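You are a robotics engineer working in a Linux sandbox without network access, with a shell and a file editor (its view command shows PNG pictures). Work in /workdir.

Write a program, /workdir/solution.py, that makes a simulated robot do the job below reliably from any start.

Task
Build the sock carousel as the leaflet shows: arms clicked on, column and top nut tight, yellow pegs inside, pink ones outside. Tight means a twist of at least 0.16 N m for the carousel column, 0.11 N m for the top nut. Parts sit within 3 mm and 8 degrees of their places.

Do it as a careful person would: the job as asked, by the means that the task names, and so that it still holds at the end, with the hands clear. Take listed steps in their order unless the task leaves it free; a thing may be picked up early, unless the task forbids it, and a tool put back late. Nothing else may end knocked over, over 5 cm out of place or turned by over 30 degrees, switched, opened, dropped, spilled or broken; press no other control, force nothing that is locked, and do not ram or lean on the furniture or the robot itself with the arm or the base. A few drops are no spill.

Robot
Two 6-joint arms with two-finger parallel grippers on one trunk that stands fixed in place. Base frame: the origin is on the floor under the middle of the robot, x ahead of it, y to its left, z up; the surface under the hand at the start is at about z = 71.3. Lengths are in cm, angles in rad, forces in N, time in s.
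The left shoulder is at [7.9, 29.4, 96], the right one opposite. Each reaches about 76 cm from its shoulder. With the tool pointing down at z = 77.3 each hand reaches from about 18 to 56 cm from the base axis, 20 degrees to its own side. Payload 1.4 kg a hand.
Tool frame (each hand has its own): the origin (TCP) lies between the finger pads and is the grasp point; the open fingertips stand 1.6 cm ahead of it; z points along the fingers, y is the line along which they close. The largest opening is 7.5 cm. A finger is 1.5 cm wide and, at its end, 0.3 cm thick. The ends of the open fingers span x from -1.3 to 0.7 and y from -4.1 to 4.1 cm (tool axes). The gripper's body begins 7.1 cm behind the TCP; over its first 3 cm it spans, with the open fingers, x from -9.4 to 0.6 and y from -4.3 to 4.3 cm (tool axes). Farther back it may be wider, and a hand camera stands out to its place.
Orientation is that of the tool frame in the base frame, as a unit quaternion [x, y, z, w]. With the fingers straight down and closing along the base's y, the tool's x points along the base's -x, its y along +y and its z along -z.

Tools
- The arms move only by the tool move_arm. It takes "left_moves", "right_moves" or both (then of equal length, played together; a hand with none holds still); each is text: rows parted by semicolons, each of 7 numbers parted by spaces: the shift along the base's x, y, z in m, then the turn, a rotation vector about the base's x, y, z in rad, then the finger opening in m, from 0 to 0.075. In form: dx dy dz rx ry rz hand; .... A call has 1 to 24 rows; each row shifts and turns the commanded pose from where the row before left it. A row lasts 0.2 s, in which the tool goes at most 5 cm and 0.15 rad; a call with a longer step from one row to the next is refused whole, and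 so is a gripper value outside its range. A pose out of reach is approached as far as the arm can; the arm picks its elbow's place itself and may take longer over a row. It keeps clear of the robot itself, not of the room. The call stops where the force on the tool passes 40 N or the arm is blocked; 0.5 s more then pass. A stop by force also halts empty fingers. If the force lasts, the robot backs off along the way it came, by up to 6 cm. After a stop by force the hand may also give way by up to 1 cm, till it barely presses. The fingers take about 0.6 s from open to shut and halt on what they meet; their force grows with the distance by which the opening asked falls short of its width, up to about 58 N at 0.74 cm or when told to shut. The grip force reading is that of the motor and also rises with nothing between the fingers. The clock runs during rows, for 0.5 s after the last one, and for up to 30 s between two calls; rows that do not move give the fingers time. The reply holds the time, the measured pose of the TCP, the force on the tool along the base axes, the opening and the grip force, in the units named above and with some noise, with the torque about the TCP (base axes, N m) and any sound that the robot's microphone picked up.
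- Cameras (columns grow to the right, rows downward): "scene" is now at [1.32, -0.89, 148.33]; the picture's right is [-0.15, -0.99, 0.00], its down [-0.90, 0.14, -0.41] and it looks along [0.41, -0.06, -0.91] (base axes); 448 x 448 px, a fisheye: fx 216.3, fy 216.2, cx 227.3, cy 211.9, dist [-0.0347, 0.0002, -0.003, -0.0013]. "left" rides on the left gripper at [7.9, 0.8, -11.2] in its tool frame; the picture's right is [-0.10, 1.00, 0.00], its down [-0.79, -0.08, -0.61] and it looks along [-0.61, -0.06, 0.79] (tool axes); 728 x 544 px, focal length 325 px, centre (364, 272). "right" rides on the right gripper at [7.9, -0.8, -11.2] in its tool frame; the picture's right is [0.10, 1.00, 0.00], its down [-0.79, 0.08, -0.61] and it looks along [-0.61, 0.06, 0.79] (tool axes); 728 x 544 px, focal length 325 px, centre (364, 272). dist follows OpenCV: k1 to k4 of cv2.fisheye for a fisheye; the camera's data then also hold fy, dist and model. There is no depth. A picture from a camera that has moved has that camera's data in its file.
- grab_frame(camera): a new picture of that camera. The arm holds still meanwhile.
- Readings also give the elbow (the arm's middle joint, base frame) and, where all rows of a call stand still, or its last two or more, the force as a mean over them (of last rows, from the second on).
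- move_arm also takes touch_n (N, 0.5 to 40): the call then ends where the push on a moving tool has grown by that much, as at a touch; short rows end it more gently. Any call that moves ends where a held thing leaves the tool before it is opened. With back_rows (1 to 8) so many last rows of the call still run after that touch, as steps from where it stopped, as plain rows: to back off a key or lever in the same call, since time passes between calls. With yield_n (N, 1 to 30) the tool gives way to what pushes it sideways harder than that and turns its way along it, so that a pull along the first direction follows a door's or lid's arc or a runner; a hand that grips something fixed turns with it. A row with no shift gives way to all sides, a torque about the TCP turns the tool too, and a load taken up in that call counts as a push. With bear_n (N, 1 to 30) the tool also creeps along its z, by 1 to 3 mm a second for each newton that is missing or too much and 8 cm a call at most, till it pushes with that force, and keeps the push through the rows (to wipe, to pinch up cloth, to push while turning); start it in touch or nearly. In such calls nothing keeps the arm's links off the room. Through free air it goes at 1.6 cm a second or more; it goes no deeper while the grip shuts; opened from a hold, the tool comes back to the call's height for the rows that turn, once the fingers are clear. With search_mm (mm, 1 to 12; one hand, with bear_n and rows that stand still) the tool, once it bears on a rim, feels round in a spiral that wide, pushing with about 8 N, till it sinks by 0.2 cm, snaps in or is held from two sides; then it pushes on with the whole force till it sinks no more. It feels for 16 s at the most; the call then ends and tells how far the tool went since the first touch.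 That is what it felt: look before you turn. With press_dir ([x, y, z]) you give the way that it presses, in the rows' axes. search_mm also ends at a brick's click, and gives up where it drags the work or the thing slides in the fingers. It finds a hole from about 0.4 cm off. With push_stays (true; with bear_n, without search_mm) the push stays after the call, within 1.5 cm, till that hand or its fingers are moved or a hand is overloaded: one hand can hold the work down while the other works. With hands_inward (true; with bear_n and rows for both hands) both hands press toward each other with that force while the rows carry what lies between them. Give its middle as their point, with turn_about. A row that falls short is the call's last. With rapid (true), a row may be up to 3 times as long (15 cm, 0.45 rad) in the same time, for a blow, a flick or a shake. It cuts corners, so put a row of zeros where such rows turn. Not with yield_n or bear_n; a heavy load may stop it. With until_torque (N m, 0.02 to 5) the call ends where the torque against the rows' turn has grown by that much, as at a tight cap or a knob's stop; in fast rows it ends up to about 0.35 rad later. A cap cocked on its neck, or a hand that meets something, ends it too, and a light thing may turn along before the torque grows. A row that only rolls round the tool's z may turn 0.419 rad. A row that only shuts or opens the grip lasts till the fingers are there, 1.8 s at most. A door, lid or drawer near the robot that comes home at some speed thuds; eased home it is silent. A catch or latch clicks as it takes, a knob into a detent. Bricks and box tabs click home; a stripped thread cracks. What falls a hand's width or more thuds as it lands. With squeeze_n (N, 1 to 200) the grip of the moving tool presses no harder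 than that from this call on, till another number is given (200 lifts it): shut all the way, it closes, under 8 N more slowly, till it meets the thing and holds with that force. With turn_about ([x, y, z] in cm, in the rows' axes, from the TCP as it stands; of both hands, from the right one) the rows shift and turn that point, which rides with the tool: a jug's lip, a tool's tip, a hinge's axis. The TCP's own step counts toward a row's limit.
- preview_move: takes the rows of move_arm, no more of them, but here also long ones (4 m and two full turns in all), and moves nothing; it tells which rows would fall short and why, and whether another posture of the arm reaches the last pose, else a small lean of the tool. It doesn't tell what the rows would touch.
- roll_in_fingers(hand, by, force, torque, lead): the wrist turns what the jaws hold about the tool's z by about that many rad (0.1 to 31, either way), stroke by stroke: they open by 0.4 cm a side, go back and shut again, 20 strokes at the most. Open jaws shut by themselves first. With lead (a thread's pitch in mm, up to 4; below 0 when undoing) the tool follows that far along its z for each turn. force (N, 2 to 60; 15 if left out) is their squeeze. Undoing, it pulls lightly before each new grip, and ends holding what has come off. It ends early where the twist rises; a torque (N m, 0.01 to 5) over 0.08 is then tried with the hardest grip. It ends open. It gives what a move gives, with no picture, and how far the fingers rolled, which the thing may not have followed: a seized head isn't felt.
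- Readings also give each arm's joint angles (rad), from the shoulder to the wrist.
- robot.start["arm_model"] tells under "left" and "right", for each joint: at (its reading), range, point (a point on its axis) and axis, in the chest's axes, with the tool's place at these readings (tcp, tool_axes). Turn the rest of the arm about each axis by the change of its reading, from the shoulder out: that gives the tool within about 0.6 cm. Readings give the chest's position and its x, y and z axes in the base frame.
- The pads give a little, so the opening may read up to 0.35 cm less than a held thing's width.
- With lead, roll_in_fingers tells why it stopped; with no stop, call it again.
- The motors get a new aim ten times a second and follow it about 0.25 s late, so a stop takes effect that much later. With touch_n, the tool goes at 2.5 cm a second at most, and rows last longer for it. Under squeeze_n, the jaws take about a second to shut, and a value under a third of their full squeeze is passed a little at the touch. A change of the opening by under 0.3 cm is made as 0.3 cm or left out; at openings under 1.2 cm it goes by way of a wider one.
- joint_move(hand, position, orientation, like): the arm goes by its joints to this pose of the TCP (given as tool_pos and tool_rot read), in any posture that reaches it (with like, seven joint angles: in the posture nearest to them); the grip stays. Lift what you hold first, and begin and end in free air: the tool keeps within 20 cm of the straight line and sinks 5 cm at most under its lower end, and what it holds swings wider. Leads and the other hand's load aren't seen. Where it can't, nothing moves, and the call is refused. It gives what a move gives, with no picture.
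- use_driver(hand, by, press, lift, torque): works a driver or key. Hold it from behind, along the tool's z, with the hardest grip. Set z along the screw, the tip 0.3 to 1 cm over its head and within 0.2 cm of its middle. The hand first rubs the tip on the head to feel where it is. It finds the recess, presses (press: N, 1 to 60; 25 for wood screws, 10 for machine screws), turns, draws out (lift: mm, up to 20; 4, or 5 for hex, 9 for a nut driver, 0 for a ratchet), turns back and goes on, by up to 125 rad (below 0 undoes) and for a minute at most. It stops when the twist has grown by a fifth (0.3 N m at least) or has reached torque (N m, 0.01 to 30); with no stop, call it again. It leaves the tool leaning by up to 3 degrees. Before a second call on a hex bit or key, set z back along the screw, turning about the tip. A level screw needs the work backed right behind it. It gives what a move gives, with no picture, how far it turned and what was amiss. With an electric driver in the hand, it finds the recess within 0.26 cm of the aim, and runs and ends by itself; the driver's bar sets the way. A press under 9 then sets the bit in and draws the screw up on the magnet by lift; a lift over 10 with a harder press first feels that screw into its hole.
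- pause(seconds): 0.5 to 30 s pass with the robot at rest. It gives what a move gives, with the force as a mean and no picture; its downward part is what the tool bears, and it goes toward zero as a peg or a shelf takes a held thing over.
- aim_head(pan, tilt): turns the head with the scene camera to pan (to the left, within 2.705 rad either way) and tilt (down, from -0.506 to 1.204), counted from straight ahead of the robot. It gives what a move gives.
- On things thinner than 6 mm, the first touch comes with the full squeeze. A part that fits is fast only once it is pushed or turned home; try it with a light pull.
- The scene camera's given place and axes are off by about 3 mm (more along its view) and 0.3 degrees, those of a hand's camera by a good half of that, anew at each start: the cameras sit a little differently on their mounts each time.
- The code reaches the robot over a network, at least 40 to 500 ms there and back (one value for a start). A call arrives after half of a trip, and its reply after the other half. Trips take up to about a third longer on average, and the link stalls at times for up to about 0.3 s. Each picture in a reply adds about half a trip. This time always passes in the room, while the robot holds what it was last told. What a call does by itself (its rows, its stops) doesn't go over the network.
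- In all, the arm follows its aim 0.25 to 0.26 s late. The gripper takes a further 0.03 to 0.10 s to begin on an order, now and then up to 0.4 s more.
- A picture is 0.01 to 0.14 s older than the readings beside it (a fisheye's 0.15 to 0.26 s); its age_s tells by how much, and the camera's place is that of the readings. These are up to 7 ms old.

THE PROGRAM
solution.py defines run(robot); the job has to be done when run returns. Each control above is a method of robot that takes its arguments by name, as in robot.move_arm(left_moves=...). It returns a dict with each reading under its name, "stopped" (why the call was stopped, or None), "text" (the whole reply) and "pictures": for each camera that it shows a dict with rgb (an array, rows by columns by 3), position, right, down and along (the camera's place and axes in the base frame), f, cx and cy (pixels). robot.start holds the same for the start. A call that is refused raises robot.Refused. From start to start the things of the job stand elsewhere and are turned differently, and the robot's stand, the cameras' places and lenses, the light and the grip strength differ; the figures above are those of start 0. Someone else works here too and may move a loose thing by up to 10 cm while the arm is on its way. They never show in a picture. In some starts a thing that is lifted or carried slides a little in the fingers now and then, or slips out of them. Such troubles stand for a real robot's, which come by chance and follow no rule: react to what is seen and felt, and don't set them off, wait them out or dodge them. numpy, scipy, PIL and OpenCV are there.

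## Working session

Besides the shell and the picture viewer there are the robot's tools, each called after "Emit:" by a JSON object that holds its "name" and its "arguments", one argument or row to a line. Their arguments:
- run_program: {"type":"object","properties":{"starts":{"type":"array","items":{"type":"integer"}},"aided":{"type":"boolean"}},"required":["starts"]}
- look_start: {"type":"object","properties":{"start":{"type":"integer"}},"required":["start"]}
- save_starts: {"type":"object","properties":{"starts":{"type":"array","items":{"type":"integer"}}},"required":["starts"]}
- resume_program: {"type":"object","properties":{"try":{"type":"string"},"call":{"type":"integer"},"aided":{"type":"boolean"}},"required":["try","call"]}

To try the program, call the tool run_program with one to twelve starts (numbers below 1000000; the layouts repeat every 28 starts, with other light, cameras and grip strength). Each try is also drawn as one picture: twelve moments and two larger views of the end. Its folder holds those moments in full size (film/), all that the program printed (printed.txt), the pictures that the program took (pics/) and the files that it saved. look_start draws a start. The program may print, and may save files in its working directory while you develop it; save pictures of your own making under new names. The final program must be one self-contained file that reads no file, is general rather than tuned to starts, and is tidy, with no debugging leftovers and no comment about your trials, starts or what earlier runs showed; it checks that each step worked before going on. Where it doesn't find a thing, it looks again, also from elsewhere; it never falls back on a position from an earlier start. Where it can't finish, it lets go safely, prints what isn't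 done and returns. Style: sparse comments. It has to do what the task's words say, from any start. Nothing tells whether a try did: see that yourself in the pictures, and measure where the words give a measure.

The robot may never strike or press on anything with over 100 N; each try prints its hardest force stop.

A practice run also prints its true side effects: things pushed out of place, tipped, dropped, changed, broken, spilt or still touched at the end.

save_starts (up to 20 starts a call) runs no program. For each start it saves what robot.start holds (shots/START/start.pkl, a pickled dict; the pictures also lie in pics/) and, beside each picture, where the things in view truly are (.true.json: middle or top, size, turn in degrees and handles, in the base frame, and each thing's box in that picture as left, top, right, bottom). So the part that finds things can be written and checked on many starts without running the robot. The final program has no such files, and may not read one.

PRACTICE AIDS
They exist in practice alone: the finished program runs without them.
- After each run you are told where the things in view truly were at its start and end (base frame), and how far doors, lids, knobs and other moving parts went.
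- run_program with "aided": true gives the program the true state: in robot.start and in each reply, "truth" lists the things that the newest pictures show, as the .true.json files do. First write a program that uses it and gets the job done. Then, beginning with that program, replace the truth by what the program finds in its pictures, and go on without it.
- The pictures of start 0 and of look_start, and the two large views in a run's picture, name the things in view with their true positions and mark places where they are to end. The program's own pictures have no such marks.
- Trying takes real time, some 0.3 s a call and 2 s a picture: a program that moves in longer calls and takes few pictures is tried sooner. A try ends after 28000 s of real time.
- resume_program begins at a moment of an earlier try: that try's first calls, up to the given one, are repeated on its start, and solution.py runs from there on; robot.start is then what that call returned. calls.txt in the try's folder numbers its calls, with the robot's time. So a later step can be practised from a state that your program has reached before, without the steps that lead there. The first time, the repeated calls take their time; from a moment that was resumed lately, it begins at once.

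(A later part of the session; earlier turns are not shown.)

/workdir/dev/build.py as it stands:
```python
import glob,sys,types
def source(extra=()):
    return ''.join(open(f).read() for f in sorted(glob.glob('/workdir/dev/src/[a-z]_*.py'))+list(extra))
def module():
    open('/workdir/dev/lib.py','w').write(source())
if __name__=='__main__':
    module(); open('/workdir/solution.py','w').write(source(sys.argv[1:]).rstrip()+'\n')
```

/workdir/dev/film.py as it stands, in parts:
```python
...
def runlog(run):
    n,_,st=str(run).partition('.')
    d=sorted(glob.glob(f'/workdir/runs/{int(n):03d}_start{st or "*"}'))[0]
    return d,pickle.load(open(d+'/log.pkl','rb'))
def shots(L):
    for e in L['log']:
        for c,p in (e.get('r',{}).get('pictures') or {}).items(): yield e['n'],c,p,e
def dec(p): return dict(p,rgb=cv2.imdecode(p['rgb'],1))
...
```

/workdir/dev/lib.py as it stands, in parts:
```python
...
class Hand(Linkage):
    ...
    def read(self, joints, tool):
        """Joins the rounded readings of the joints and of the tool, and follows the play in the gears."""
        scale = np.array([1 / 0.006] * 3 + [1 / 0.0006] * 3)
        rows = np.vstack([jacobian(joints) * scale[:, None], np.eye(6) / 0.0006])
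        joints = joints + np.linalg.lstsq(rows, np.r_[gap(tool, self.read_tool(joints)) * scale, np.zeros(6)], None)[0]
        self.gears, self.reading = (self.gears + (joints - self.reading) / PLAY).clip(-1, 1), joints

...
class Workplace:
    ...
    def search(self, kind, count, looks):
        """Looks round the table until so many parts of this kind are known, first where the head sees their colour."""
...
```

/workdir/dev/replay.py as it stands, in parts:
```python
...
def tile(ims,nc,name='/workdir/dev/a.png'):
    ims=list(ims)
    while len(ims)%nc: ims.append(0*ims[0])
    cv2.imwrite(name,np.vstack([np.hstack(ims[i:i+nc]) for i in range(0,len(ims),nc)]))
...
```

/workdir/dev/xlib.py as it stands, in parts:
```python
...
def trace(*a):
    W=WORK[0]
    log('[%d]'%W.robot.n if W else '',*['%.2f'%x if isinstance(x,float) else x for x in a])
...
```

```bash
cd /workdir && cat dev/src/f_hand.py
```

```text
# ---------------------------------------------------------------- moving a hand

FRICTION = np.array([0.0075, 0.019, 0.011, 0.0095, 0.0125, 0.0125])
STIFFNESS = np.array([70, 70, 60, 10, 10, 10])
PLAY = np.array([0.003, 0.003, 0.002, 0.002, 0.003, 0.003])
SCATTER = np.array([0.0018, 0.004, 0.0035, 0.003, 0.002, 0.0015])
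SHOULDER = np.eye(6)[1]
JOINT_SETS = np.array(list(np.ndindex((2,) * 6)))[1:]


def jacobian(joints):
    """How each joint moves the tool, in cm and rad."""
    frames = chain(joints)
    axes = np.stack([frame[..., :3, :3] @ axis for frame, axis in zip(frames, AXES)], -2)
    arms = np.stack([frames[-1][..., :3, 3] - frame[..., :3, 3] for frame in frames[:-1]], -2)
    return np.swapaxes(np.concatenate([np.cross(axes, arms), axes], -1), -1, -2)


def bend(joints, force):
    """The lead with which the soft joints make the tool press with this force."""
    return np.asarray(force) / 100 @ jacobian(joints)[..., :3, :] / STIFFNESS


@dataclass
class Load:
    """A part in the fingers; seat is its pose in the tool frame, taken is that pose as of the pick or the last slip."""
    kind: Kind
    seat: np.ndarray
    taken: np.ndarray
    width: float
    move: Move

    @property
    def points(self):
        return carry(self.seat, cloud(self.kind.shape, 0.8))


class Hand(Linkage):
    """One arm in motion. Its joints stop short of their aim, so the aim runs ahead by a lead for each direction."""

    def __init__(self, robot, name):
        super().__init__(name, robot.start)
        self.robot, self.told, self.anchored, self.heard = robot, WIDE, False, ''
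        self.reading, self.gears = np.zeros(6), np.zeros(6)
        self.load, self.last_held, self.failures = None, np.full(3, -100.0), []
        self.note(robot.start)
        self.aim = self.reading
        self.leads = self.usual_leads = np.array([-FRICTION, FRICTION])

    def note(self, reply):
        self.reply = reply
        self.heard += str(reply.get('heard') or '')
        self.read(self.from_reading(reply[self.name + '_joint angles']), read_pose(reply, self.name))
        self.width = reply[self.name + '_gripper_width']
        self.force = np.array(reply.get(self.name + '_mean force', reply[self.name + '_wrist_force']))
        self.torque = np.array(reply[self.name + '_torque'])
        if self.load:
            self.last_held = self.here[:3, 3]

    def read(self, joints, tool):
        """Joins the rounded readings of the joints and of the tool, and follows the play in the gears."""
        scale = np.array([1 / 0.006] * 3 + [1 / 0.0006] * 3)
        rows = np.vstack([jacobian(joints) * scale[:, None], np.eye(6) / 0.0006])
        joints = joints + np.linalg.lstsq(rows, np.r_[gap(tool, self.read_tool(joints)) * scale, np.zeros(6)], None)[0]
        self.gears, self.reading = (self.gears + (joints - self.reading) / PLAY).clip(-1, 1), joints

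    @property
    def joints(self):
        return self.reading + self.errors[24:] * self.gears

    @property
    def here(self):
        return self.tool(self.joints)

    def look(self):
        shot = self.robot.grab_frame(camera=self.name)['pictures'][self.name]
        self.read(self.reading, camera_pose(shot) @ inverse(self.mount))
        return self.develop(shot)

    def develop(self, shot):
        camera = self.here @ self.lens()
        grey = shot['rgb'][470:530, 280:460].reshape(-1, 3).mean(0)
        picture = Picture(shot['rgb'], camera, shot['f'], (shot['cx'] - 0.5, shot['cy'] - 0.5), grey)
        picture.view = View(self, self.reading, self.gears, camera)
        picture.cover_hand(self.here, self.width)
        return picture

    def send(self, aims, opening=None, **options):
        """Plays the aims as rows; tells whether all of them ran."""
        self.told = self.told if opening is None else min(opening, WIDE)
        while len(aims):
            stops = np.vstack([self.aim, aims])
            tools = self.read_tool(stops)
            steps = gap(tools[1:], tools[:-1]) / (3 if options.get('rapid') else 1)
            counts = np.maximum(length(steps[:, :3]) / 4.5, length(steps[:, 3:]) / 0.14).astype(int) + 2
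            aims = np.vstack([np.linspace(a, b, count)[1:] for a, b, count in zip(stops, stops[1:], counts)])
            batch, aims = np.vstack([self.aim, aims[:24]]), aims[24:]
            tools = self.read_tool(batch)
            rows = gap(tools[1:], tools[:-1]) * [0.01, 0.01, 0.01, 1, 1, 1]
            text = '; '.join(' '.join('%.6f' % value for value in (*row, self.told / 100)) for row in rows)
            self.aim = batch[-1]
            self.note(self.robot.move_arm(**{self.name + '_moves': text}, **options))
            if self.reply['stopped']:
                self.aim, self.anchored = self.reading, False
                return False
            if 'out of reach' in self.reply['text']:
                self.anchor()
        return True

    def lead_along(self, path, slack=0.0015):
        aims, aim, at = [], self.joints + (self.aim - self.joints).clip(*self.leads), self.joints
        for stop in path:
            moves = np.abs(stop - at) > slack
            aim = np.where(moves, stop + np.where(stop > at, self.leads[1], self.leads[0]), aim)
            at = np.where(moves, stop, at)
            aims.append(aim)
        return np.array(aims)

    def follow(self, path, push=0.0, opening=None, way=-Z, **options):
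        """Takes the tool along a path of joints, pressing along way with push; the fingers move first."""
        aims = np.clip(self.lead_along(path) + bend(path, push * way), self.low, self.high)
        if opening is not None and abs(min(opening, WIDE) - self.told) > 0.05:
            aims = np.vstack([self.aim, aims])
        return self.send(aims, opening, **options)

    def paced(self, start, end, pace):
        tools = self.read_tool(np.linspace(start, end, 9))
        steps = gap(tools[1:], tools[:-1])
        count = 8 * max(length(steps[:, :3]).max() / pace, length(steps[:, 3:]).max() / (0.03 * pace + 0.005))
        return np.linspace(start, end, int(count) + 2)[1:]

    def swing(self, *stops, pace=4.0, **options):
        stops = [self.joints, *stops]
        return self.follow(np.vstack([self.paced(a, b, pace) for a, b in zip(stops, stops[1:])]), **options)

    def line(self, target, pace):
        """Joints that take the tool straight toward target, as far as the arm reaches."""
        start = self.tool(self.joints)
        step = gap(target, start)
        count = int(max(length(step[:3]) / pace, length(step[3:]) / 0.12)) + 1
        path = self.joints_for(nudge(start, np.outer(np.arange(count + 1) / count, step)))
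        path = path[np.cumprod(self.leeway(path) > -0.02) > 0]
        return path[1:] if len(path) > 1 else self.joints[None]

    def slide(self, target, pace=1.5, **options):
        return self.follow(self.line(target, pace), **options)

    def lift(self, height, pace=1.5):
        """Straight up as far as the arm reaches, and the rest by the shoulder."""
        path = self.line(shifted(self.here, height * Z), pace)
        rest = (height + (self.here - self.tool(path[-1]))[2, 3]) / self.slopes(UPRIGHT)[2, 1]
        self.follow(np.vstack([path, self.paced(path[-1], path[-1] + rest * SHOULDER, pace)]))

    def stay(self, rows, opening=None, **options):
        return self.send(np.tile(self.aim, (rows, 1)), opening, **options)

    def relax(self):
        """Takes the strain off the joints, so that nothing springs when the fingers open."""
        self.send(np.tile(self.joints + self.leads.mean(0), (2, 1)))

    def step_to(self, goal, least=0.0015):
        """A short step in free air, from which the leads are learnt. No aim stays where its joint is about to slip."""
        start, goal = self.joints, goal.clip(self.low + FRICTION, self.high - FRICTION)
        aims = self.lead_along(np.vstack([self.paced(start, goal, 0.8), goal, goal]), least)
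        rest = goal + (aims[-1] - goal).clip(*(self.leads + np.outer([0.4, -0.4], FRICTION)))
        if not self.send(np.vstack([aims, rest]).clip(self.low, self.high)):
            raise Trouble('the %s hand has met something' % self.name)
        if 'out of reach' not in self.reply['text']:
            sent, moved = (np.outer([-1, 1], end - start) > least for end in (goal, self.joints))
            leads = self.leads + 0.6 * (goal - self.joints).clip(-0.01, 0.01) * sent
            self.leads = leads.clip(np.outer([-1.4, 0.6], FRICTION) - 0.007, np.outer([-0.6, 1.4], FRICTION) + 0.007)
            self.usual_leads = self.usual_leads + 0.12 * (self.leads - self.usual_leads) * (sent & moved)

    def settle(self, target, within=0.1, tries=4):
        goal = self.line(target, 2.0)[-1]
        for _ in range(tries):
            miss = gap(self.tool(goal), self.here)
            if length(miss[:3]) + 4 * length(miss[3:]) > within + 0.02:
                self.step_to(goal)

    def slopes(self, tip):
        """How each joint moves a frame that rides on the tool."""
        return lever(self.here[:3, :3] @ tip[:3, 3]) @ both(self.base(self.errors)[:3, :3]) @ jacobian(self.joints)

    def miss(self, tip, rim, hover, weights):
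        """How far tip is from hovering over rim so that the shoulder alone lowers it in, weighted along rim's axes."""
        way = self.slopes(tip)[:3, 1] / self.slopes(tip)[2, 1]
        weight = weights @ both(rim[:3, :3]).T
        weight[:, 2] -= weight[:, :2] @ way[:2] * bool(hover)
        return weight @ gap(shifted(rim, hover * way), self.here @ tip), weight @ self.slopes(tip)

    def trim(self, *aim, tries=4):
        """Takes out the miss with those joints that do it most exactly."""
        for _ in range(tries):
            miss, slopes = self.miss(*aim)
            if length(miss) < 0.8:
                break
            steps = np.linalg.pinv(slopes * JOINT_SETS[:, None]) @ miss
            left = ((steps @ slopes.T - miss) ** 2).sum(1) + JOINT_SETS @ (length(slopes.T) * SCATTER) ** 2
            self.step_to(self.joints + steps[left.argmin()], 1e-4)

    def dip(self, tip, depth):
        """Lowers tip by the shoulder alone."""
        self.follow(self.joints - np.outer([0.5, 1, 1], depth / self.slopes(tip)[2, 1] * SHOULDER))

    def land(self, target):
        """Lowers the tool through target step by step until the load bears on something; gives its height over target."""
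        for height in np.arange((self.here - target)[2, 3] - 0.3, -1.3, -0.3):
            before = self.here
            self.slide(shifted(target, height * Z))
            trace('   land', height, (self.here - target)[2, 3], self.force)
            if (before - self.here)[2, 3] < 0.12 and (self.here - target)[2, 3] > height + 0.35 * (height > 0.1):
                break
        self.relax()
        return (self.here - target)[2, 3]

    def points(self):
        return hand_points(self.width, self.load.points) if self.load else hand_points(self.width)

    def holds(self):
        return bool(self.load) and -0.5 < self.width - self.load.width < 0.35

    def check_load(self):
        if not self.holds():
            raise Trouble('the %s is not held properly' % self.load.kind.name)

    def anchor(self):
        """Makes the aim known again after the robot has moved it by itself."""
        tool = self.read_tool(self.reading)
        self.aim, self.anchored = self.reading, False
        with suppress(self.robot.Refused):
            self.note(self.robot.joint_move(hand=self.name, position=list(tool[:3, 3]), like=list(self.to_reading(self.aim)),
                                            orientation=list(Rotation.from_matrix(tool[:3, :3]).as_quat())))
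            self.anchored = True
```

```bash
cd /workdir && cat dev/ovs.py dev/film.py | head -60; sed -n 1,200p dev/xlib.py | grep -n "def debug" -A32; dev/py dev/ovs.py 60.42 "[576,584,586,588,602,670]" 3 0.8 >/dev/null
```

```text
import sys,glob,cv2,numpy as np
d=sorted(glob.glob('/workdir/runs/%03d_start%s'%(int(sys.argv[1].partition('.')[0]),sys.argv[1].partition('.')[2] or '*')))[0]
F=sorted(glob.glob(d+'/ov_*.jpg')); N=[int(f[-8:-4]) for f in F]; print(N)
want=eval(sys.argv[2]); nc=int(sys.argv[3]); sc=float(sys.argv[4])
ims=[cv2.imread(f) for k,(f,n) in enumerate(zip(F,N)) if n in want or k-len(F) in want]
ims=[cv2.resize(i,(int(800*sc),int(740*sc)),interpolation=cv2.INTER_AREA) for i in ims]
while len(ims)%nc: ims.append(0*ims[0])
cv2.imwrite('/workdir/dev/a.png',np.vstack([np.hstack(ims[i:i+nc]) for i in range(0,len(ims),nc)]))
"""python3 dev/film.py RUN 'call numbers' ncols scale box"""
import pickle,sys,cv2,numpy as np,glob
def runlog(run):
    n,_,st=str(run).partition('.')
    d=sorted(glob.glob(f'/workdir/runs/{int(n):03d}_start{st or "*"}'))[0]
    return d,pickle.load(open(d+'/log.pkl','rb'))
def shots(L):
    for e in L['log']:
        for c,p in (e.get('r',{}).get('pictures') or {}).items(): yield e['n'],c,p,e
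def dec(p): return dict(p,rgb=cv2.imdecode(p['rgb'],1))
if __name__=='__main__':
    d,L=runlog(sys.argv[1]); P=list(shots(L)); print([n for n,*_ in P])
    want=eval(sys.argv[2]); nc=int(sys.argv[3]); sc=float(sys.argv[4]); x0,y0,x1,y1=eval(sys.argv[5]) if len(sys.argv)>5 else (0,0,728,420)
    ims=[]
    for k,(n,c,p,e) in enumerate(P):
        if n in want or k-len(P) in want:
            im=dec(p)['rgb'][...,::-1]
            if im.shape[1]!=728: im=cv2.copyMakeBorder(im,0,96,0,280,0)
            im=cv2.resize(im[y0:y1,x0:x1],None,fx=sc,fy=sc,interpolation=cv2.INTER_CUBIC if sc>1 else cv2.INTER_AREA)
            cv2.putText(im,'%d %s'%(n,c[0]),(5,20),0,0.6,(0,255,255),2); ims.append(im)
    while len(ims)%nc: ims.append(np.zeros_like(ims[0]))
    cv2.imwrite('/workdir/dev/a.png',np.vstack([np.hstack(ims[i:i+nc]) for i in range(0,len(ims),nc)]))
41:def debug(hand,p,held=None,slot=None):
42-    W=WORK[0]; n=hand.robot.n; C=W.carousel; b,c=LAST[:2]; arm=LAST[2] if len(LAST)>2 else None
43-    im=overlay(p,([(hand.load.kind.shape,held,(0,0,255))] if held is not None else [])+[(C.stem,b.frame,(0,255,255))]+([(ARM.shape,arm.frame,(0,255,0))] if arm else [(C.rotor,c.frame,(0,255,0))] if c else []))
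44-    m=' '.join('%.2f/%d'%(x.met,x.count) for x in (b,c,arm) if x)
45-    cv2.putText(im,'%d %s'%(n,m),(5,25),0,0.8,(255,255,0),2); cv2.imwrite('ov_%04d.jpg'%n,im)
46-    extra=''
47-    if held is not None and hand.load.kind is ARM:
48-        hub=tr(hand.robot,'hub'); me=sorted(true_things(hand.robot,'carousel arm'),key=lambda x:length(np.array(x['centre'])-held[:3,3]))[:1]
49-        if hub and me: extra='SKEW seen %.1f true %.0f'%(-gap(slot,held)[5]*57.3,wrap(me[0]['yaw']-hub[0][1],90))
50-    if held is not None:
51-        kind=hand.load.kind; mid=point(held,kind.shape.middle); T=hand.robot.truth or []
52-        ref,word=(point(arm.frame,ARM.shape.middle),'carousel arm') if arm else (point(c.frame,HUB.shape.middle),'hub') if kind is ARM else (point(b.frame,FOOT.shape.middle),'foot')
53-        near1=lambda w,p:min([np.array(x['centre']) for x in T if w in x['name'] and 'block' not in x['name']]+[np.full(3,999.)],key=lambda q:length(q-p))
54-        sight=unit(point(held,FITTINGS[kind].lip)-p.eye); true=near1(kind.name.split()[-1],mid)-near1(word,ref); e=mid-ref-true; e0=point(hand.here@hand.load.taken,kind.shape.middle)-ref-true
55-        extra+=' ERR %s lean %.0f along %.2f prior %.2f lat %.2f'%(kind.name.split()[0],hand.load.move.grip.leans[0]*57.3,e@sight,e0@sight,length(e-e@sight*sight))
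56-    log('   [%d] met'%n,m,'dz %.2f'%(b.frame[2,3]-74),'spun',C.spun[:3,3],np.round(angles(C.spun[:3,:3])*57.3,1),[t[1:3] for t in tr(hand.robot,'hub')],extra)
57-WORK=[None]
```

View /workdir/dev/a.png

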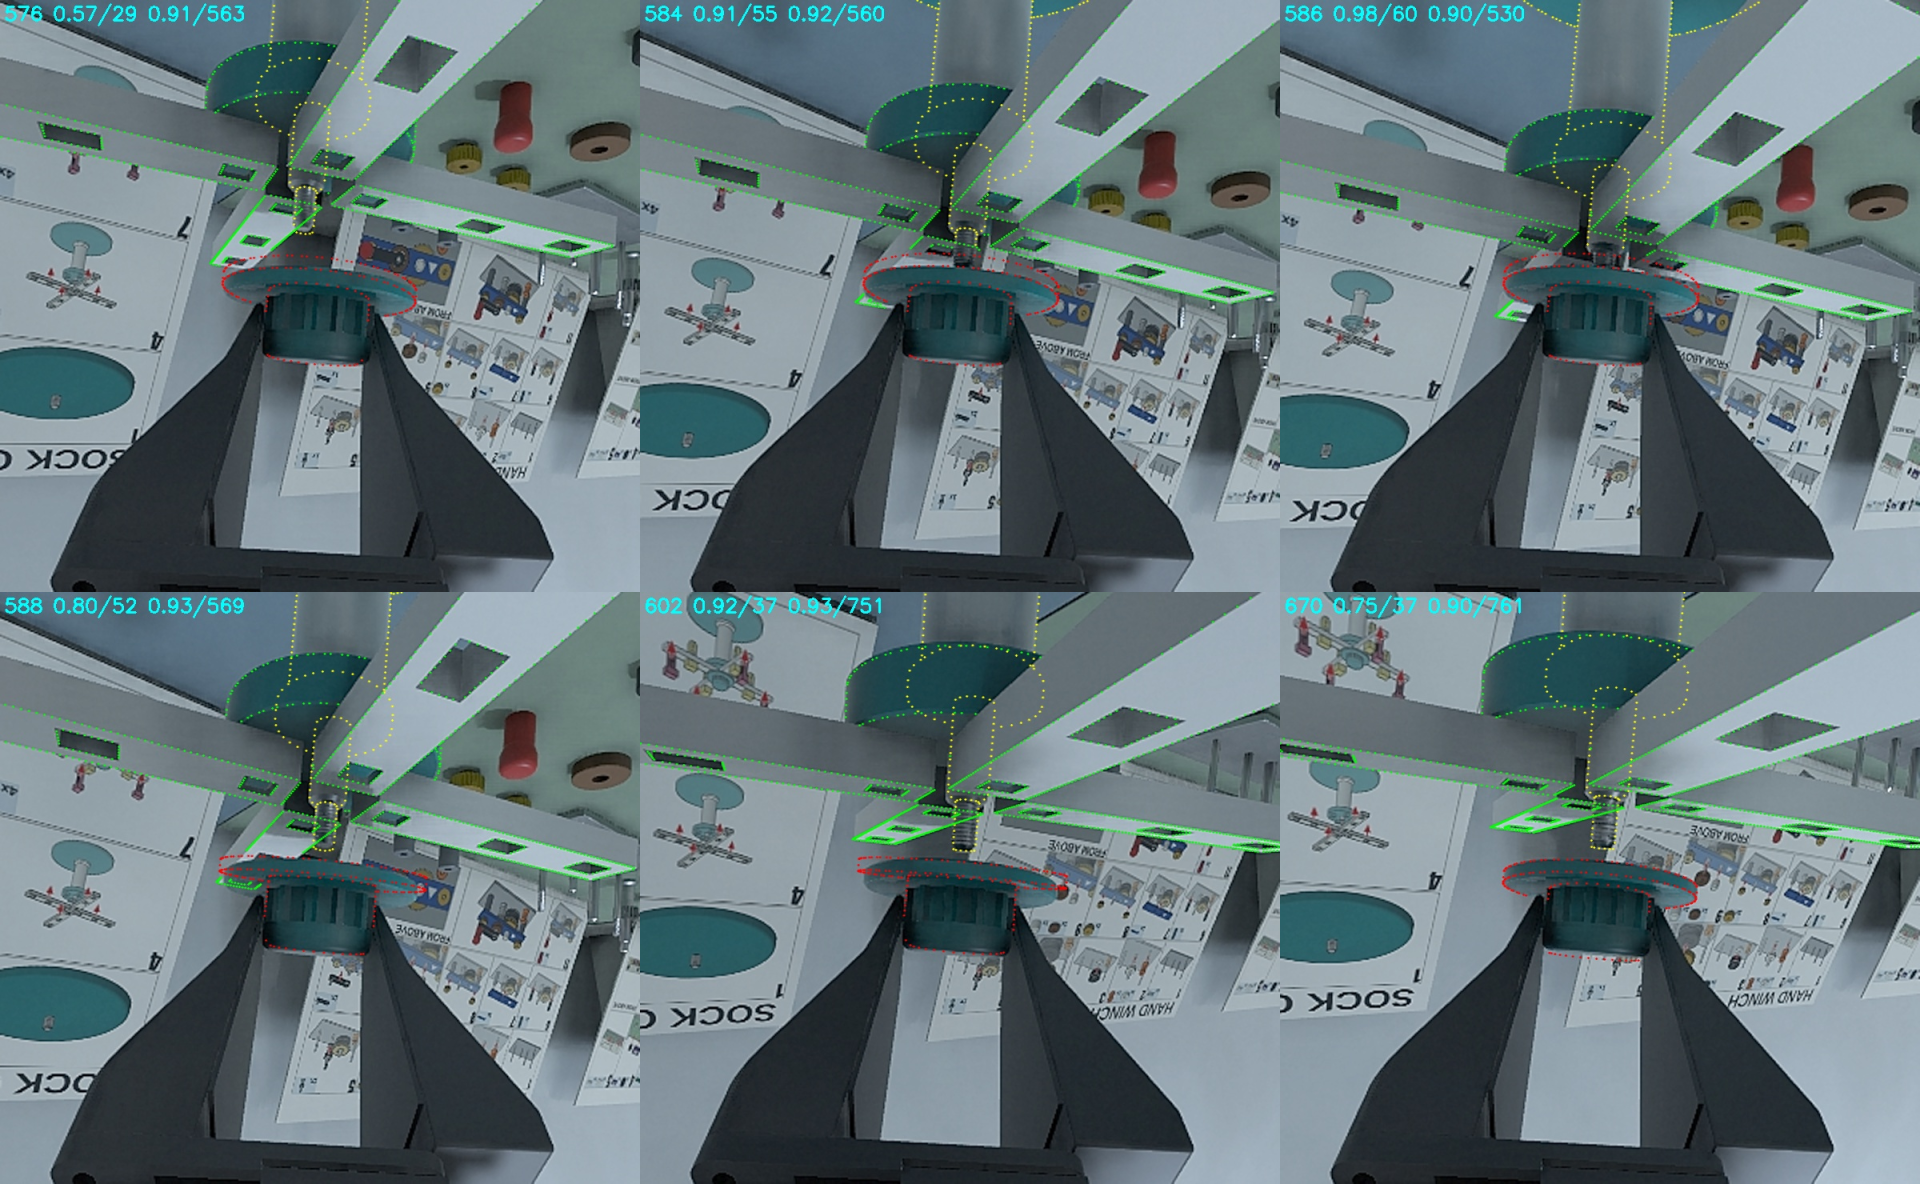

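```bash
cd /workdir && cat > dev/heldstat.py <<'EOF'
import sys,re,glob,collections
want=sys.argv[1]
for d in sorted(glob.glob('/workdir/runs/0[5-9]*_start*')):
    if int(d.split('/')[-1][:3])<int(sys.argv[2]): continue
    cur=None; out=[]
    try: L=open(d+'/trace.txt').read().split('\n')
    except: continue
    for l in L:
        m=re.match(r'\[(\d+)\] move (\D+) ([\d.]+) (\w)\w+ \[(.*?)\] \[(.*?)\] \[(.*?)\] (\w+)',l)
        if m:
            cur=[m[1],round(float(m[5])*57.3),m[8],[],[],0] if want in m[2] else None
            if cur: out.append(cur)
        m=re.match(r'\[\d+\]\s+held ([\d.]+)',l)
        if m and cur: cur[3].append(float(m[1]))
        m=re.search(r'along (\S+) prior (\S+) lat (\S+)',l)
        if m and cur: cur[4].append(float(m[1]))
        if cur and '] dip' in l:
            cur[5]+=1; t=re.search(r'\], (\S+), (\d+), [\d.]+\)\]',l); cur.append(t[2] if t else None)
    for c in out:
        if c[3] and c[2]!='None': print(d[14:],c[0],'lean',c[1],'met',c[3][:4],'along',c[4][:4],'dips',c[5],'tilt',c[6:9])
EOF
python3 dev/heldstat.py nut 55; sed -n 1,215p dev/src/c_vision.py
```

```text
055_start11 453 lean 30 met [0.71, 0.78, 0.74] along [0.04, -0.04, 0.01, -0.02] dips 1 tilt ['0']
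055_start22 417 lean 46 met [0.6, 0.58, 0.55, 0.61] along [-0.05, -0.1, -0.23, -0.2] dips 2 tilt ['2', '1']
055_start22 461 lean 10 met [0.8, 0.68, 0.67] along [0.09, -0.04, -0.04, 0.04] dips 1 tilt ['1']
056_start12 355 lean 40 met [0.65, 0.69, 0.67, 0.69] along [0.13, -0.17, -0.12, -0.04] dips 2 tilt ['0', '0']
056_start15 421 lean 46 met [0.5, 0.66, 0.62, 0.69] along [-0.43, -0.46, -0.21, -0.07] dips 1 tilt ['3']
058_start12 384 lean 40 met [0.67, 0.68, 0.65, 0.73] along [-0.02, -0.04, -0.1, -0.06] dips 2 tilt ['1', '0']
058_start17 444 lean 20 met [0.7, 0.68, 0.74, 0.71] along [-0.12, -0.06, -0.08, -0.01] dips 1 tilt ['0']
058_start35 466 lean 46 met [0.63, 0.67, 0.63, 0.65] along [-0.34, 0.83, 1.01, 0.78] dips 3 tilt ['1', '1', '0']
059_start0 487 lean 20 met [0.75, 0.63, 0.66, 0.77] along [0.09, 0.01, 0.04, 0.12] dips 2 tilt ['2', '0']
059_start10 529 lean 40 met [0.63, 0.61] along [0.01, 0.04, 0.11] dips 1 tilt ['0']
059_start12 339 lean 52 met [0.51, 0.5, 0.6] along [-0.17] dips 0 tilt []
059_start12 371 lean 30 met [0.76, 0.73, 0.72] along [-0.25, -0.13, -0.15, -0.05] dips 1 tilt ['0']
060_start29 344 lean 30 met [0.68, 0.67, 0.69] along [0.1, -0.02, -0.06, -0.06] dips 1 tilt ['0']
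060_start33 405 lean 20 met [0.72, 0.74, 0.72, 0.7] along [0.01, -0.01, -0.11, -0.05] dips 1 tilt ['0']
060_start34 381 lean 20 met [0.71, 0.72, 0.71] along [0.05, 0.04, 0.04, 0.03] dips 1 tilt ['0']
060_start39 665 lean 30 met [0.77, 0.78, 0.74] along [0.02, -0.11, -0.08, -0.02] dips 1 tilt ['0']
060_start41 449 lean 52 met [0.6, 0.59, 0.58] along [-0.17, 0.01, -0.03, -0.0] dips 1 tilt ['2']
060_start42 564 lean 52 met [0.54, 0.5, 0.54, 0.55] along [-0.3, -0.44, -0.2, -0.22] dips 9 tilt ['6', '8', '8']
# ---------------------------------------------------------------- pictures

def finger_shape(side):
    def level(back, front, thickness, z):
        return oblong((front - back) / 2, thickness / 2, z, (front + back) / 2, side * thickness / 2)
    return (Shape().solid(level(-2.2, 0.6, 0.6, 0), level(-0.7, 0.45, 0.3, 1.6))
            .solid(level(-4.0, 0.65, 1.3, -2), level(-2.2, 0.6, 0.6, 0))
            .solid(level(-6.3, 0.7, 2.6, -4), level(-4.0, 0.65, 1.3, -2))
            .solid(level(-10, 0.7, 2.6, -8), level(-10, 0.7, 2.6, -5.3), level(-6.3, 0.7, 2.6, -4)))


FINGERS = {side: finger_shape(side) for side in (-1, 1)}
PALM = Shape().solid(oblong(5.5, 5, -12, -4.8), oblong(5.5, 5, -5.7, -4.8))


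def camera_pose(shot):
    frame = pose(shot['position'])
    u, _, v = np.linalg.svd(np.array([shot['right'], shot['down'], shot['along']]).T)
    frame[:3, :3] = u @ v
    return frame


def grow(mask, pixels):
    size = 2 * abs(int(pixels)) + 1
    kernel = cv2.getStructuringElement(cv2.MORPH_ELLIPSE, (size, size))
    return (cv2.dilate if pixels > 0 else cv2.erode)(mask.astype(np.uint8), kernel) > 0


TINTS = {'yellow': (0.75, 0.75, -1.5), 'pink': (1.5, -1.5, 0)}


class Picture:
    """A pinhole picture with its colour masks. clear lies outside the outlines of all its covers; free also has what
    shows in front of them by its other colour; props is where a known part is seen."""

    def __init__(self, rgb, camera, focal, centre, grey):
        self.rgb, self.camera, self.focal, self.centre = rgb.astype(np.float32), camera, focal, np.array(centre)
        self.size = np.array(rgb.shape[1::-1])
        smooth = cv2.GaussianBlur(self.rgb, (0, 0), 0.8) * (grey.mean() / grey) + 3
        red, blue = np.log(smooth[..., 0] / smooth[..., 1]), np.log(smooth[..., 2] / smooth[..., 1])
        light = smooth.mean(2)
        table = (red < -0.1) & (red > -0.33) & (blue > 0.03)
        self.light = np.median(light[table]) if table.mean() > 0.02 else 2 * grey.mean()
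        self.masks = {'table': table, 'teal': red < -0.42, 'pink': (red > 0.17) & (blue > 0.02),
                      'yellow': (blue < -0.3) & (blue + 2.2 * red < -0.2),
                      'wood': (red > 0.12) & (blue < -0.18) & (blue + 2.2 * red > -0.2),
                      'white': (np.abs(red) < 0.085) & (np.abs(blue) < 0.09) & (light > 0.8 * self.light)}
        self.free = self.clear = np.ones(table.shape, bool)
        self.props = ~self.free
        self.covers, self.view, self.gamma = [], None, 2.7

    @property
    def eye(self):
        return self.camera[:3, 3]

    def project(self, points):
        local = (points - self.eye) @ self.camera[:3, :3]
        return local[..., :2] / np.maximum(local[..., 2:], 0.5) * self.focal + self.centre

    def index(self, points):
        pixels = np.round(self.project(points)).astype(int).clip(0, self.size - 1)
        return pixels[..., 1], pixels[..., 0]

    def depth(self, points):
        return (points - self.eye) @ self.camera[:3, 2]

    def cast(self, pixel, height):
        ray = self.camera[:3, :3] @ np.r_[(pixel - self.centre) / self.focal, 1]
        return self.eye + ray * (height - self.eye[2]) / min(ray[2], -1e-3)

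    def shows(self, points, skip=None):
        pixels = self.project(points)
        shown = ((pixels >= 4) & (pixels < self.size - 4)).all(-1) & (self.depth(points) > 2)
        doubtful = np.flatnonzero(shown)[~self.clear[tuple(pixels[shown].astype(int).T[::-1])]]
        for shape, frame, margin in self.covers:
            if len(doubtful) and shape is not skip:
                back = inverse(frame)
                shown[doubtful] &= ~shape.hides(carry(back, points[doubtful]), point(back, self.eye), margin)
        return shown

    def draw(self, shape, frame, corner=(0, 0), size=None, scale=1.0, holes=False):
        """The outline of a shape, filled, in a window of the picture."""
        mask = np.zeros(tuple(self.size if size is None else size)[::-1], np.uint8)

        def fill(points, value):
            points = carry(frame, points)
            if self.depth(points).max() > 0.5:
                pixels = (self.project(points) - corner + 0.5) * scale - 0.5
                cv2.fillConvexPoly(mask, cv2.convexHull(np.int32(pixels.clip(-5000, 5000) * 16)), value, cv2.LINE_8, 4)
        for solid in shape.solids:
            fill(solid, 1)
        for rim, facing in shape.holes if holes else ():
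            if (self.eye - point(frame, rim[0])) @ frame[:3, :3] @ facing > 0:
                fill(rim, 0)
        return mask > 0

    def window(self, shape, frame, margin):
        pixels = self.project(carry(frame, shape.corners)).clip(-300, self.size + 300)
        corner = np.floor(pixels.min(0) - margin).astype(int)
        return corner, np.ceil(pixels.max(0) + margin).astype(int) - corner

    def cover(self, shape, frame, margin):
        outside = ~grow(self.draw(shape, frame), 1.5 + abs(margin) * self.focal / 10)
        self.covers, self.clear = self.covers + [(shape, frame, margin)], self.clear & outside
        for colour in ('yellow', 'pink', 'teal', 'white'):
            if shape.colour not in (None, colour):
                outside = outside | self.masks[colour]
        self.free, self.props = self.free & outside, self.props | ~outside if shape.colour else self.props

    def covered(self, bodies, margin):
        twin = copy.copy(self)
        for shape, frame in bodies:
            twin.cover(shape, frame, margin)
        return twin

    def tinted(self, colour):
        """For the pegs' colours, a twin that shows how much there is of it rather than light and shade."""
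        twin = copy.copy(self)
        if colour in TINTS:
            twin.rgb, twin.gamma = np.dstack([self.rgb @ np.float32(TINTS[colour])] * 3), 1
        return twin

    def cover_hand(self, tool, opening):
        self.cover(PALM, tool, 0.2)
        for side, finger in FINGERS.items():
            self.cover(finger, tool @ pose(side * opening / 2 * Y), 0.13)


def crop(image, corner, size):
    return cv2.warpAffine(image.astype(np.float32), np.float32([[1, 0, -corner[0]], [0, 1, -corner[1]]]),
                          (int(size[0]), int(size[1])), flags=cv2.INTER_NEAREST)


def find_edges(picture, pixels, normals, reach):
    """Distance along each normal to the nearest strong edge, and its strength. Blur is even only in linear light."""
    steps = np.arange(-reach - 2, reach + 2.01, 0.5)
    along = np.c_[-normals[:, 1], normals[:, 0]]
    profile = 0
    for side in (-1, 0, 1):
        at = np.float32(pixels[:, None] + steps[:, None] * normals[:, None] + side * along[:, None])
        profile = profile + cv2.remap(picture.rgb, at[..., 0], at[..., 1], cv2.INTER_LINEAR) / 3
    rise, steps = length(profile[:, 4:] - profile[:, :-4]) * 95 / picture.light, steps[2:-2]
    peak = np.zeros_like(rise)
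    peak[:, 1:-1] = (rise[:, 1:-1] >= rise[:, :-2]) & (rise[:, 1:-1] > rise[:, 2:])
    best = (rise * peak * np.exp(-0.8 * (steps / reach) ** 2)).argmax(1).clip(1, len(steps) - 2)
    rows, linear = np.arange(len(best)), profile ** picture.gamma
    a, b, c = (length(linear[rows, best + k + 4] - linear[rows, best + k]) for k in (-1, 0, 1))
    return steps[best] + (0.25 * (a - c) / np.minimum(a - 2 * b + c, -1e-6)).clip(-0.8, 0.8), (rise * peak)[rows, best]


def edge_rows(picture, shape, frame, reach):
    """For each visible edge point: its miss in pixels, how a nudge of the shape moves it, strength and share."""
    eye = point(inverse(frame), picture.eye)
    points, directions, share = shape.edges(eye, 4 * length(eye - shape.middle) / picture.focal)
    points, directions = carry(frame, points), directions @ frame[:3, :3].T
    keep = picture.shows(points, shape)
    if keep.sum() < 6:
        return np.zeros(0), np.zeros((0, 6)), np.zeros(0), np.zeros(0)
    points, directions = points[keep], directions[keep]
    pixels = picture.project(points)
    along = unit(picture.project(points + 1e-3 * directions) - pixels)
    normals = np.c_[-along[:, 1], along[:, 0]]
    miss, strength = find_edges(picture, pixels, normals, reach)
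    slope = np.c_[normals * picture.focal, -(normals * (pixels - picture.centre)).sum(1)]
    slope = slope / picture.depth(points)[:, None] @ picture.camera[:3, :3].T
    return miss, np.c_[slope, np.cross(points - frame[:3, 3], slope)], strength, share[keep]


def stiffness(spread, axes=np.eye(3)):
    return both(axes) @ np.diag(1.0 / np.square(spread)) @ both(axes).T


@dataclass
class Fit:
    """frame with the information and pull of the edges about it, and the share of edges that were met."""
    frame: np.ndarray
    information: np.ndarray
    pull: np.ndarray
    met: float
    count: float


def fit(pictures, shape, start, prior, centre=None, reaches=(5, 4, 3, 2, 2)):
    """Moves a shape from start until its edges lie on those of the pictures; prior holds it to centre."""
    frame, centre = start, start if centre is None else centre
    for reach in reaches:
        miss, rows, strength, share = map(np.concatenate, zip(*(edge_rows(p, shape, frame, reach) for p in pictures)))
        step, rest = np.zeros(6), miss
        for _ in range(4):
            weight = share * np.minimum(strength / 25, 1) ** 2 / (1 + (3 * rest / reach) ** 2) ** 2
            information, pull = rows.T @ (rows * weight[:, None]), rows.T @ (weight * miss)
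            step = np.linalg.solve(information + prior, pull + prior @ gap(centre, frame))
            rest = miss - rows @ step
        frame = nudge(frame, step)
    met = (share * (np.abs(rest) < 0.9) * np.minimum(strength / 15, 1)).sum() / (share.sum() + 1)
    return Fit(frame, information, pull - information @ step, met, share.sum())


def agreement(picture, shape, frame, reach):
    """How well the shape's edges, as they stand, lie on edges of the picture."""
    miss, _, strength, share = edge_rows(picture, shape, frame, reach)
    return (share * np.tanh(strength / 15) * np.exp(-2 * (miss / reach) ** 2)).sum() / (share.sum() + 10)


def hunt(picture, shape, frame, reach):
    """The few poses up to reach across the picture in which the shape's edges agree best."""
    ticks = np.linspace(-reach, reach, 11)
    trials = shifted(frame, np.array(list(product(ticks, ticks))) @ picture.camera[:3, :2].T)
    return sorted(trials, key=lambda trial: -agreement(picture, shape, trial, 5))[:4]


def coverage(picture, kind, frame):
    """Shares of the outline that are in view and of the right colour, and of its border that is so too or is known ground."""
    if picture.depth(carry(frame, kind.shape.corners)).min() < 2:
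        return 0, 0, 0, 0
```

```bash
cd /workdir && cat dev/src/b_shapes.py; cat dev/replay.py
```

```text
# ---------------------------------------------------------------- the parts

def ring(radius, z, sides=32):
    return radius * outward(np.arange(sides) * 2 * PI / sides) + z * Z


def oblong(half_x, half_y, z, x=0.0, y=0.0):
    return np.array([[x + a * half_x, y + b * half_y, z] for a, b in ((1, -1), (1, 1), (-1, 1), (-1, -1))])


class Shape:
    """Convex solids, each lofted through level outlines, with the edges that a picture can show."""

    def __init__(self):
        self.solids, self.planes, self.holes, self.edge_list, self.colour = [], [], [], [], None

    def solid(self, *levels, creases=(), outline=True):
        levels = np.array(levels)
        following = np.roll(levels, -1, 1)
        sides = unit(np.cross(following[:-1] - levels[:-1], levels[1:] - levels[:-1]))
        top = np.tile(Z, (1, levels.shape[1], 1))
        faces = np.concatenate([-top, sides, top])
        for i, k in np.ndindex(levels.shape[:2]):
            if outline or i in creases:
                self.edge_list.append((levels[i, k], following[i, k], faces[i, k], faces[i + 1, k], i in creases))
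            if outline and i + 1 < len(levels):
                self.edge_list.append((levels[i, k], levels[i + 1, k], sides[i, k - 1], sides[i, k], False))
        self.solids.append(levels.reshape(-1, 3))
        self.planes.append((np.vstack([sides.reshape(-1, 3), -Z, Z]),
                            np.r_[(sides * levels[:-1]).sum(2).ravel(), -levels[0, 0, 2], levels[-1, 0, 2]]))
        return self.finish()

    def hole(self, rim, facing=Z):
        self.holes.append((rim, facing))
        self.edge_list += [(a, b, facing, facing, True) for a, b in zip(rim, np.roll(rim, -1, 0))]
        return self.finish()

    def add(self, other, frame):
        turn, at = frame[:3, :3], frame[:3, 3]
        self.solids += [carry(frame, solid) for solid in other.solids]
        self.planes += [(normals @ turn.T, offsets + normals @ turn.T @ at) for normals, offsets in other.planes]
        self.edge_list += [(turn @ a + at, turn @ b + at, turn @ face_a, turn @ face_b, crease)
                           for a, b, face_a, face_b, crease in other.edge_list]
        return self.finish()

    def finish(self):
        self.start, self.end, self.face_a, self.face_b, self.crease = map(np.array, zip(*self.edge_list))
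        self.corners = np.vstack(self.solids)
        self.middle = (self.corners.min(0) + self.corners.max(0)) / 2
        self.radius = length(self.corners - self.middle).max()
        return self

    def hides(self, points, eye, margin=-0.01):
        hidden = np.zeros(len(points), bool)
        for normals, offsets in self.planes:
            slope = (eye - points) @ normals.T + 1e-12
            reach = (offsets + margin - points @ normals.T) / slope
            hidden |= np.where(slope < 0, reach, 0).max(1) < np.where(slope > 0, reach, 1).min(1)
        return hidden

    def edges(self, eye, step):
        """Points on the edges seen from eye, with the edges' directions."""
        sight = eye - (self.start + self.end) / 2
        a, b = (sight * self.face_a).sum(1) > 0, (sight * self.face_b).sum(1) > 0
        shown = np.flatnonzero((a != b) | (self.crease & a & b))
        span = self.end[shown] - self.start[shown]
        count = np.maximum(1, np.round(length(span) / step - 1)).astype(int)
        index = np.repeat(np.arange(len(shown)), count)
        share = (np.arange(len(index)) - (np.cumsum(count) - count)[index] + 1) / (count[index] + 1)
        points = self.start[shown][index] + span[index] * share[:, None]
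        free = ~self.hides(points, eye)
        return points[free], unit(span)[index][free], np.minimum(1, length(span) / count / step)[index][free]

    def on_table(self, frame):
        return shifted(frame, (TABLE - carry(frame, self.corners)[:, 2].min()) * Z)


FOOT_TOP, STUD_TOP = 2.2, 3.6
COLLAR_TOP, SPINDLE_TOP, COLUMN_TOP = 8.5, 10.75, 11.9
HUB_TOP, PIN_TOP, PIN_RADIUS = 1.13, 2.1, 1.95
ARM_TOP, ARM_END, PIN_HOLE = 1.0, 4.9, -4.03
PEG_HOLES = {'yellow': -0.03, 'pink': 3.67}
PEG_NECK, PEG_TOP = 4.0, 5.3
NUT_TOP = 2.0
BLOCK_FLOOR = 0.6


def foot_shape():
    return (Shape().solid(ring(6.6, 0, 64), ring(6.6, 1.18, 64), ring(6.4, 1.38, 64), ring(2, FOOT_TOP, 64))
            .solid(ring(0.38, FOOT_TOP, 12), ring(0.38, STUD_TOP - 0.1, 12), ring(0.28, STUD_TOP, 12)))


def column_shape():
    return (Shape().solid(ring(1.69, 0), ring(1.69, 0.4), ring(1.32, 0.93))
            .solid(ring(1.32, 0.93), ring(1.32, 7.8))
            .solid(ring(1.32, 7.8), ring(1.61, 8.05), ring(1.61, COLLAR_TOP))
            .solid(ring(0.5, COLLAR_TOP, 16), ring(0.5, SPINDLE_TOP - 0.2, 16), ring(0.33, SPINDLE_TOP, 16))
            .solid(ring(0.28, SPINDLE_TOP, 12), ring(0.28, COLUMN_TOP, 12)))


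def pins_shape(shape, shown):
    for x, y, _ in ring(PIN_RADIUS, 0, 4):
        shape.solid(oblong(0.38, 0.38, HUB_TOP, x, y), oblong(0.38, 0.38, PIN_TOP - 0.1, x, y),
                    oblong(0.28, 0.28, PIN_TOP, x, y), creases=[0, 1] * shown, outline=shown)
    return shape


def disc_shape():
    return (Shape().solid(ring(2.9, 0, 48), ring(2.9, HUB_TOP, 48), creases=[1])
            .hole(ring(0.5, HUB_TOP, 16)).hole(ring(0.5, 0, 16), -Z))


def arm_shape():
    shape = Shape().solid(oblong(ARM_END, 0.9, 0), oblong(ARM_END, 0.9, ARM_TOP), creases=[1], outline=False)
    shape.hole(oblong(0.42, 0.42, ARM_TOP, PIN_HOLE))
    for x in PEG_HOLES.values():
        shape.hole(oblong(0.64, 0.44, ARM_TOP, x))
    return shape


def nut_shape():
    return (Shape().solid(ring(2.6, 0, 48), ring(2.6, 0.28, 48), creases=[1])
            .solid(ring(1.37, 0.28), ring(1.43, NUT_TOP - 0.22), ring(1.24, NUT_TOP), creases=[0]))


def rounded_box(half, radius, z):
    """The level outlines of a box with rounded edges whose middle is at height z."""
    polar, around = np.radians(np.mgrid[15:180:30, 15:360:30])
    ball = np.sin(polar)[..., None] * outward(around) - np.cos(polar)[..., None] * Z
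    return radius * ball + np.sign(ball) * np.subtract(half, radius) + z * Z


def peg_shape():
    return (Shape().solid(oblong(0.26, 0.37, 0), oblong(0.59, 0.38, 0.66), oblong(0.59, 0.38, PEG_NECK + 0.02))
            .solid(*rounded_box((1.0, 0.7, 0.65), 0.21, (PEG_NECK + PEG_TOP) / 2)))


@dataclass(eq=False)
class Kind:
    """fold: its symmetry about z. rests: the ways it lies on a table, each with the yaws to try and a handicap.
    perches: rough tilts in which it may lie on, or lean against, something else."""
    name: str
    colour: str
    count: int
    shape: Shape
    fold: int
    rests: list
    perches: np.ndarray = ()

    def __post_init__(self):
        self.shape.colour = self.colour

    def like(self, frame, model):
        """The same pose, turned by the part's symmetry to lie nearest to model."""
        local = frame[:3, :3].T @ model[:3, :3]
        angle = np.arctan2(local[1, 0] - local[0, 1], local[0, 0] + local[1, 1])
        return frame @ about(Z, angle - wrap(angle, 2 * PI / self.fold) if self.fold else angle)


def yaws(count, span):
    return np.arange(count) * span / count


UPRIGHT, FLIPPED = np.eye(4), about(X, PI)
PEG_RESTS = [(UPRIGHT, yaws(12, PI), 0), (about(X, PI / 2 - 0.07), yaws(24, 2 * PI), 0.04),
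             (about(Y, PI / 2 - 0.115), yaws(24, 2 * PI), 0.06)]
PEG_PERCHES = [about(axis, tilt) for axis in (X, Y) for tilt in (0.4, 0.8, 1.15, 1.5, 1.9)]
FOOT = Kind('foot', 'teal', 1, foot_shape(), 0, [(UPRIGHT, [0], 0)])
COLUMN = Kind('column', 'white', 1, column_shape(), 0,
              [(about(Y, PI / 2 + 0.01), yaws(36, 2 * PI), 0), (UPRIGHT, [0], 0)], about(Y, [1.33, 1.58, 1.83]))
HUB = Kind('hub', 'teal', 1, pins_shape(disc_shape(), False), 0, [(UPRIGHT, [0], 0)], [UPRIGHT])
DISC, PINS = disc_shape(), pins_shape(Shape(), True)
ARM = Kind('arm', 'white', 4, arm_shape(), 1, [(UPRIGHT, yaws(48, 2 * PI), 0)], about(Y, [-0.22, 0, 0.22]))
NUT = Kind('nut', 'teal', 1, nut_shape(), 0, [(UPRIGHT, [0], 0)], [UPRIGHT])
PEGS = {colour: Kind(colour + ' peg', colour, 4, peg_shape(), 2, PEG_RESTS, PEG_PERCHES) for colour in PEG_HOLES}
BLOCK = Kind('peg block', 'wood', 1, Shape().solid(oblong(4.5, 9, 0), oblong(4.5, 9, 2.4), creases=[1]), 2,
             [(UPRIGHT, yaws(30, PI), 0)])
KINDS = [FOOT, COLUMN, HUB, ARM, NUT, *PEGS.values(), BLOCK]


"""from replay import *; W=replay('41', 'state path'): a robot that gives back the logged replies in their order"""
import sys,glob,os; sys.path.insert(0,'/workdir/dev')
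import build
exec(build.source(['/workdir/dev/devrun.py','/workdir/dev/xlib.py','/tmp/x.py']))
QUIET=False
from film import runlog,shots,dec
class End(Exception): pass
class Fake:
    class Refused(Exception): pass
    def __init__(s,L,first=0): s.start=L['start']; s.L=[e for e in L['log'] if e['n']>first]; s.k=0
    def __getattr__(s,name):
        def f(**kw):
            if s.k>=len(s.L): raise End()
            e=s.L[s.k]; s.k+=1
            if e['kind']!=name: raise End('call %d: %s, logged %s'%(e['n'],name,e['kind']))
            if 'r' not in e: raise s.Refused(e['refused'])
            return undo(e)
        return f
def undo(e):
    r=dict(e['r'])
    if r.get('pictures'): r['pictures']={c:dec(p) for c,p in r['pictures'].items()}
    return r
def replay(run,path=None):
    d,L=runlog(run); os.makedirs('/tmp/rep',exist_ok=True); os.chdir('/tmp/rep')
    if path is None: W=WORK[0]=Builder(Logged(Fake(L))); return W
    if isinstance(path,int): path=d+'/state_%d.pkl'%path
    import re; return boot(Fake(L,int(re.findall(r'(\d+)\.pkl',path)[0])),path)[1]
def at(run,path,call):
    """the state at path, with the hands as they were at call, and that call's picture"""
    W=replay(run,path); d,L=runlog(run); pic=None
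    for e in L['log']:
        if W.robot.n<e['n']<=call and 'r' in e:
            r=undo(e)
            if e['kind']!='grab_frame':
                for h in W.hands: h.note(r)
            elif e['n']==call:
                c=e['kw']['camera']; h=W.hands[c=='right']; shot=r['pictures'][c]; W.robot.truth=r.get('truth')
                if c=='scene': return W,None,plan_view(shot)
                h.read(h.reading,camera_pose(shot)@inverse(h.mount)); return W,h,h.develop(shot)
def tile(ims,nc,name='/workdir/dev/a.png'):
    ims=list(ims)
    while len(ims)%nc: ims.append(0*ims[0])
    cv2.imwrite(name,np.vstack([np.hstack(ims[i:i+nc]) for i in range(0,len(ims),nc)]))
def masks(p):
    im=np.uint8(p.rgb[...,::-1]*0.5)
    for k,c in dict(table=(120,60,0),teal=(200,200,0),pink=(180,100,255),yellow=(0,220,220),wood=(30,90,160),white=(255,255,255)).items(): im[p.masks[k]]=c
    im[~p.free]//=3; return im
def play(run,st,last,loud=False):
    import io,contextlib
    W=replay(run,st); F=W.robot._r; F.L=[e for e in F.L if e['n']<=last]
    with contextlib.redirect_stdout(sys.stdout if loud else io.StringIO()):
        try: W.build()
        except (End,Trouble) as e: err=e
    print(run,W.robot.n,err); return W
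def texts(run,first,last):
    for e in runlog(run)[1]['log']:
        if first<=e['n']<=last and e['kind']!='grab_frame':
            if 'r' not in e: print(e['n'],e['refused']); continue
            h='right' if 'right_moves' in e['kw'] or e['kw'].get('hand')=='right' else 'left'
            print(e['n'],h[0],e['r'][h+'_joint angles'],' '.join(l for l in e['r']['text'].split('\n') if not l.startswith(('left_','right_','time','chest','head')))[:200])
```

```bash
cd /workdir && cat > /tmp/t.py <<'EOF'
from replay import *
ims=[]
for run,call in [('60.42',576),('60.42',584),('60.41',None),('60.29',None),('60.33',None),('60.39',None)]:
    d,L=runlog(run)
    if call is None:
        t=open(d+'/trace.txt').read(); t=t[t.rindex('move nut'):]; import re; call=int(re.search(r'\[(\d+)\]\s+held',t)[1])
    for n,c,p,e in shots(L):
        if n==call:
            im=dec(p)['rgb'][...,::-1]; x0=300 if c=='right' else 268
            im=cv2.resize(im[130:260,x0-20:x0+170],None,fx=3.4,fy=3.4,interpolation=cv2.INTER_CUBIC); im=cv2.convertScaleAbs(im,alpha=1.4); cv2.putText(im,run+' %d'%n,(5,20),0,0.7,(0,255,255),2); ims.append(im)
tile(ims,3)
EOF
dev/py /tmp/t.py
```

```text
(no output)
```

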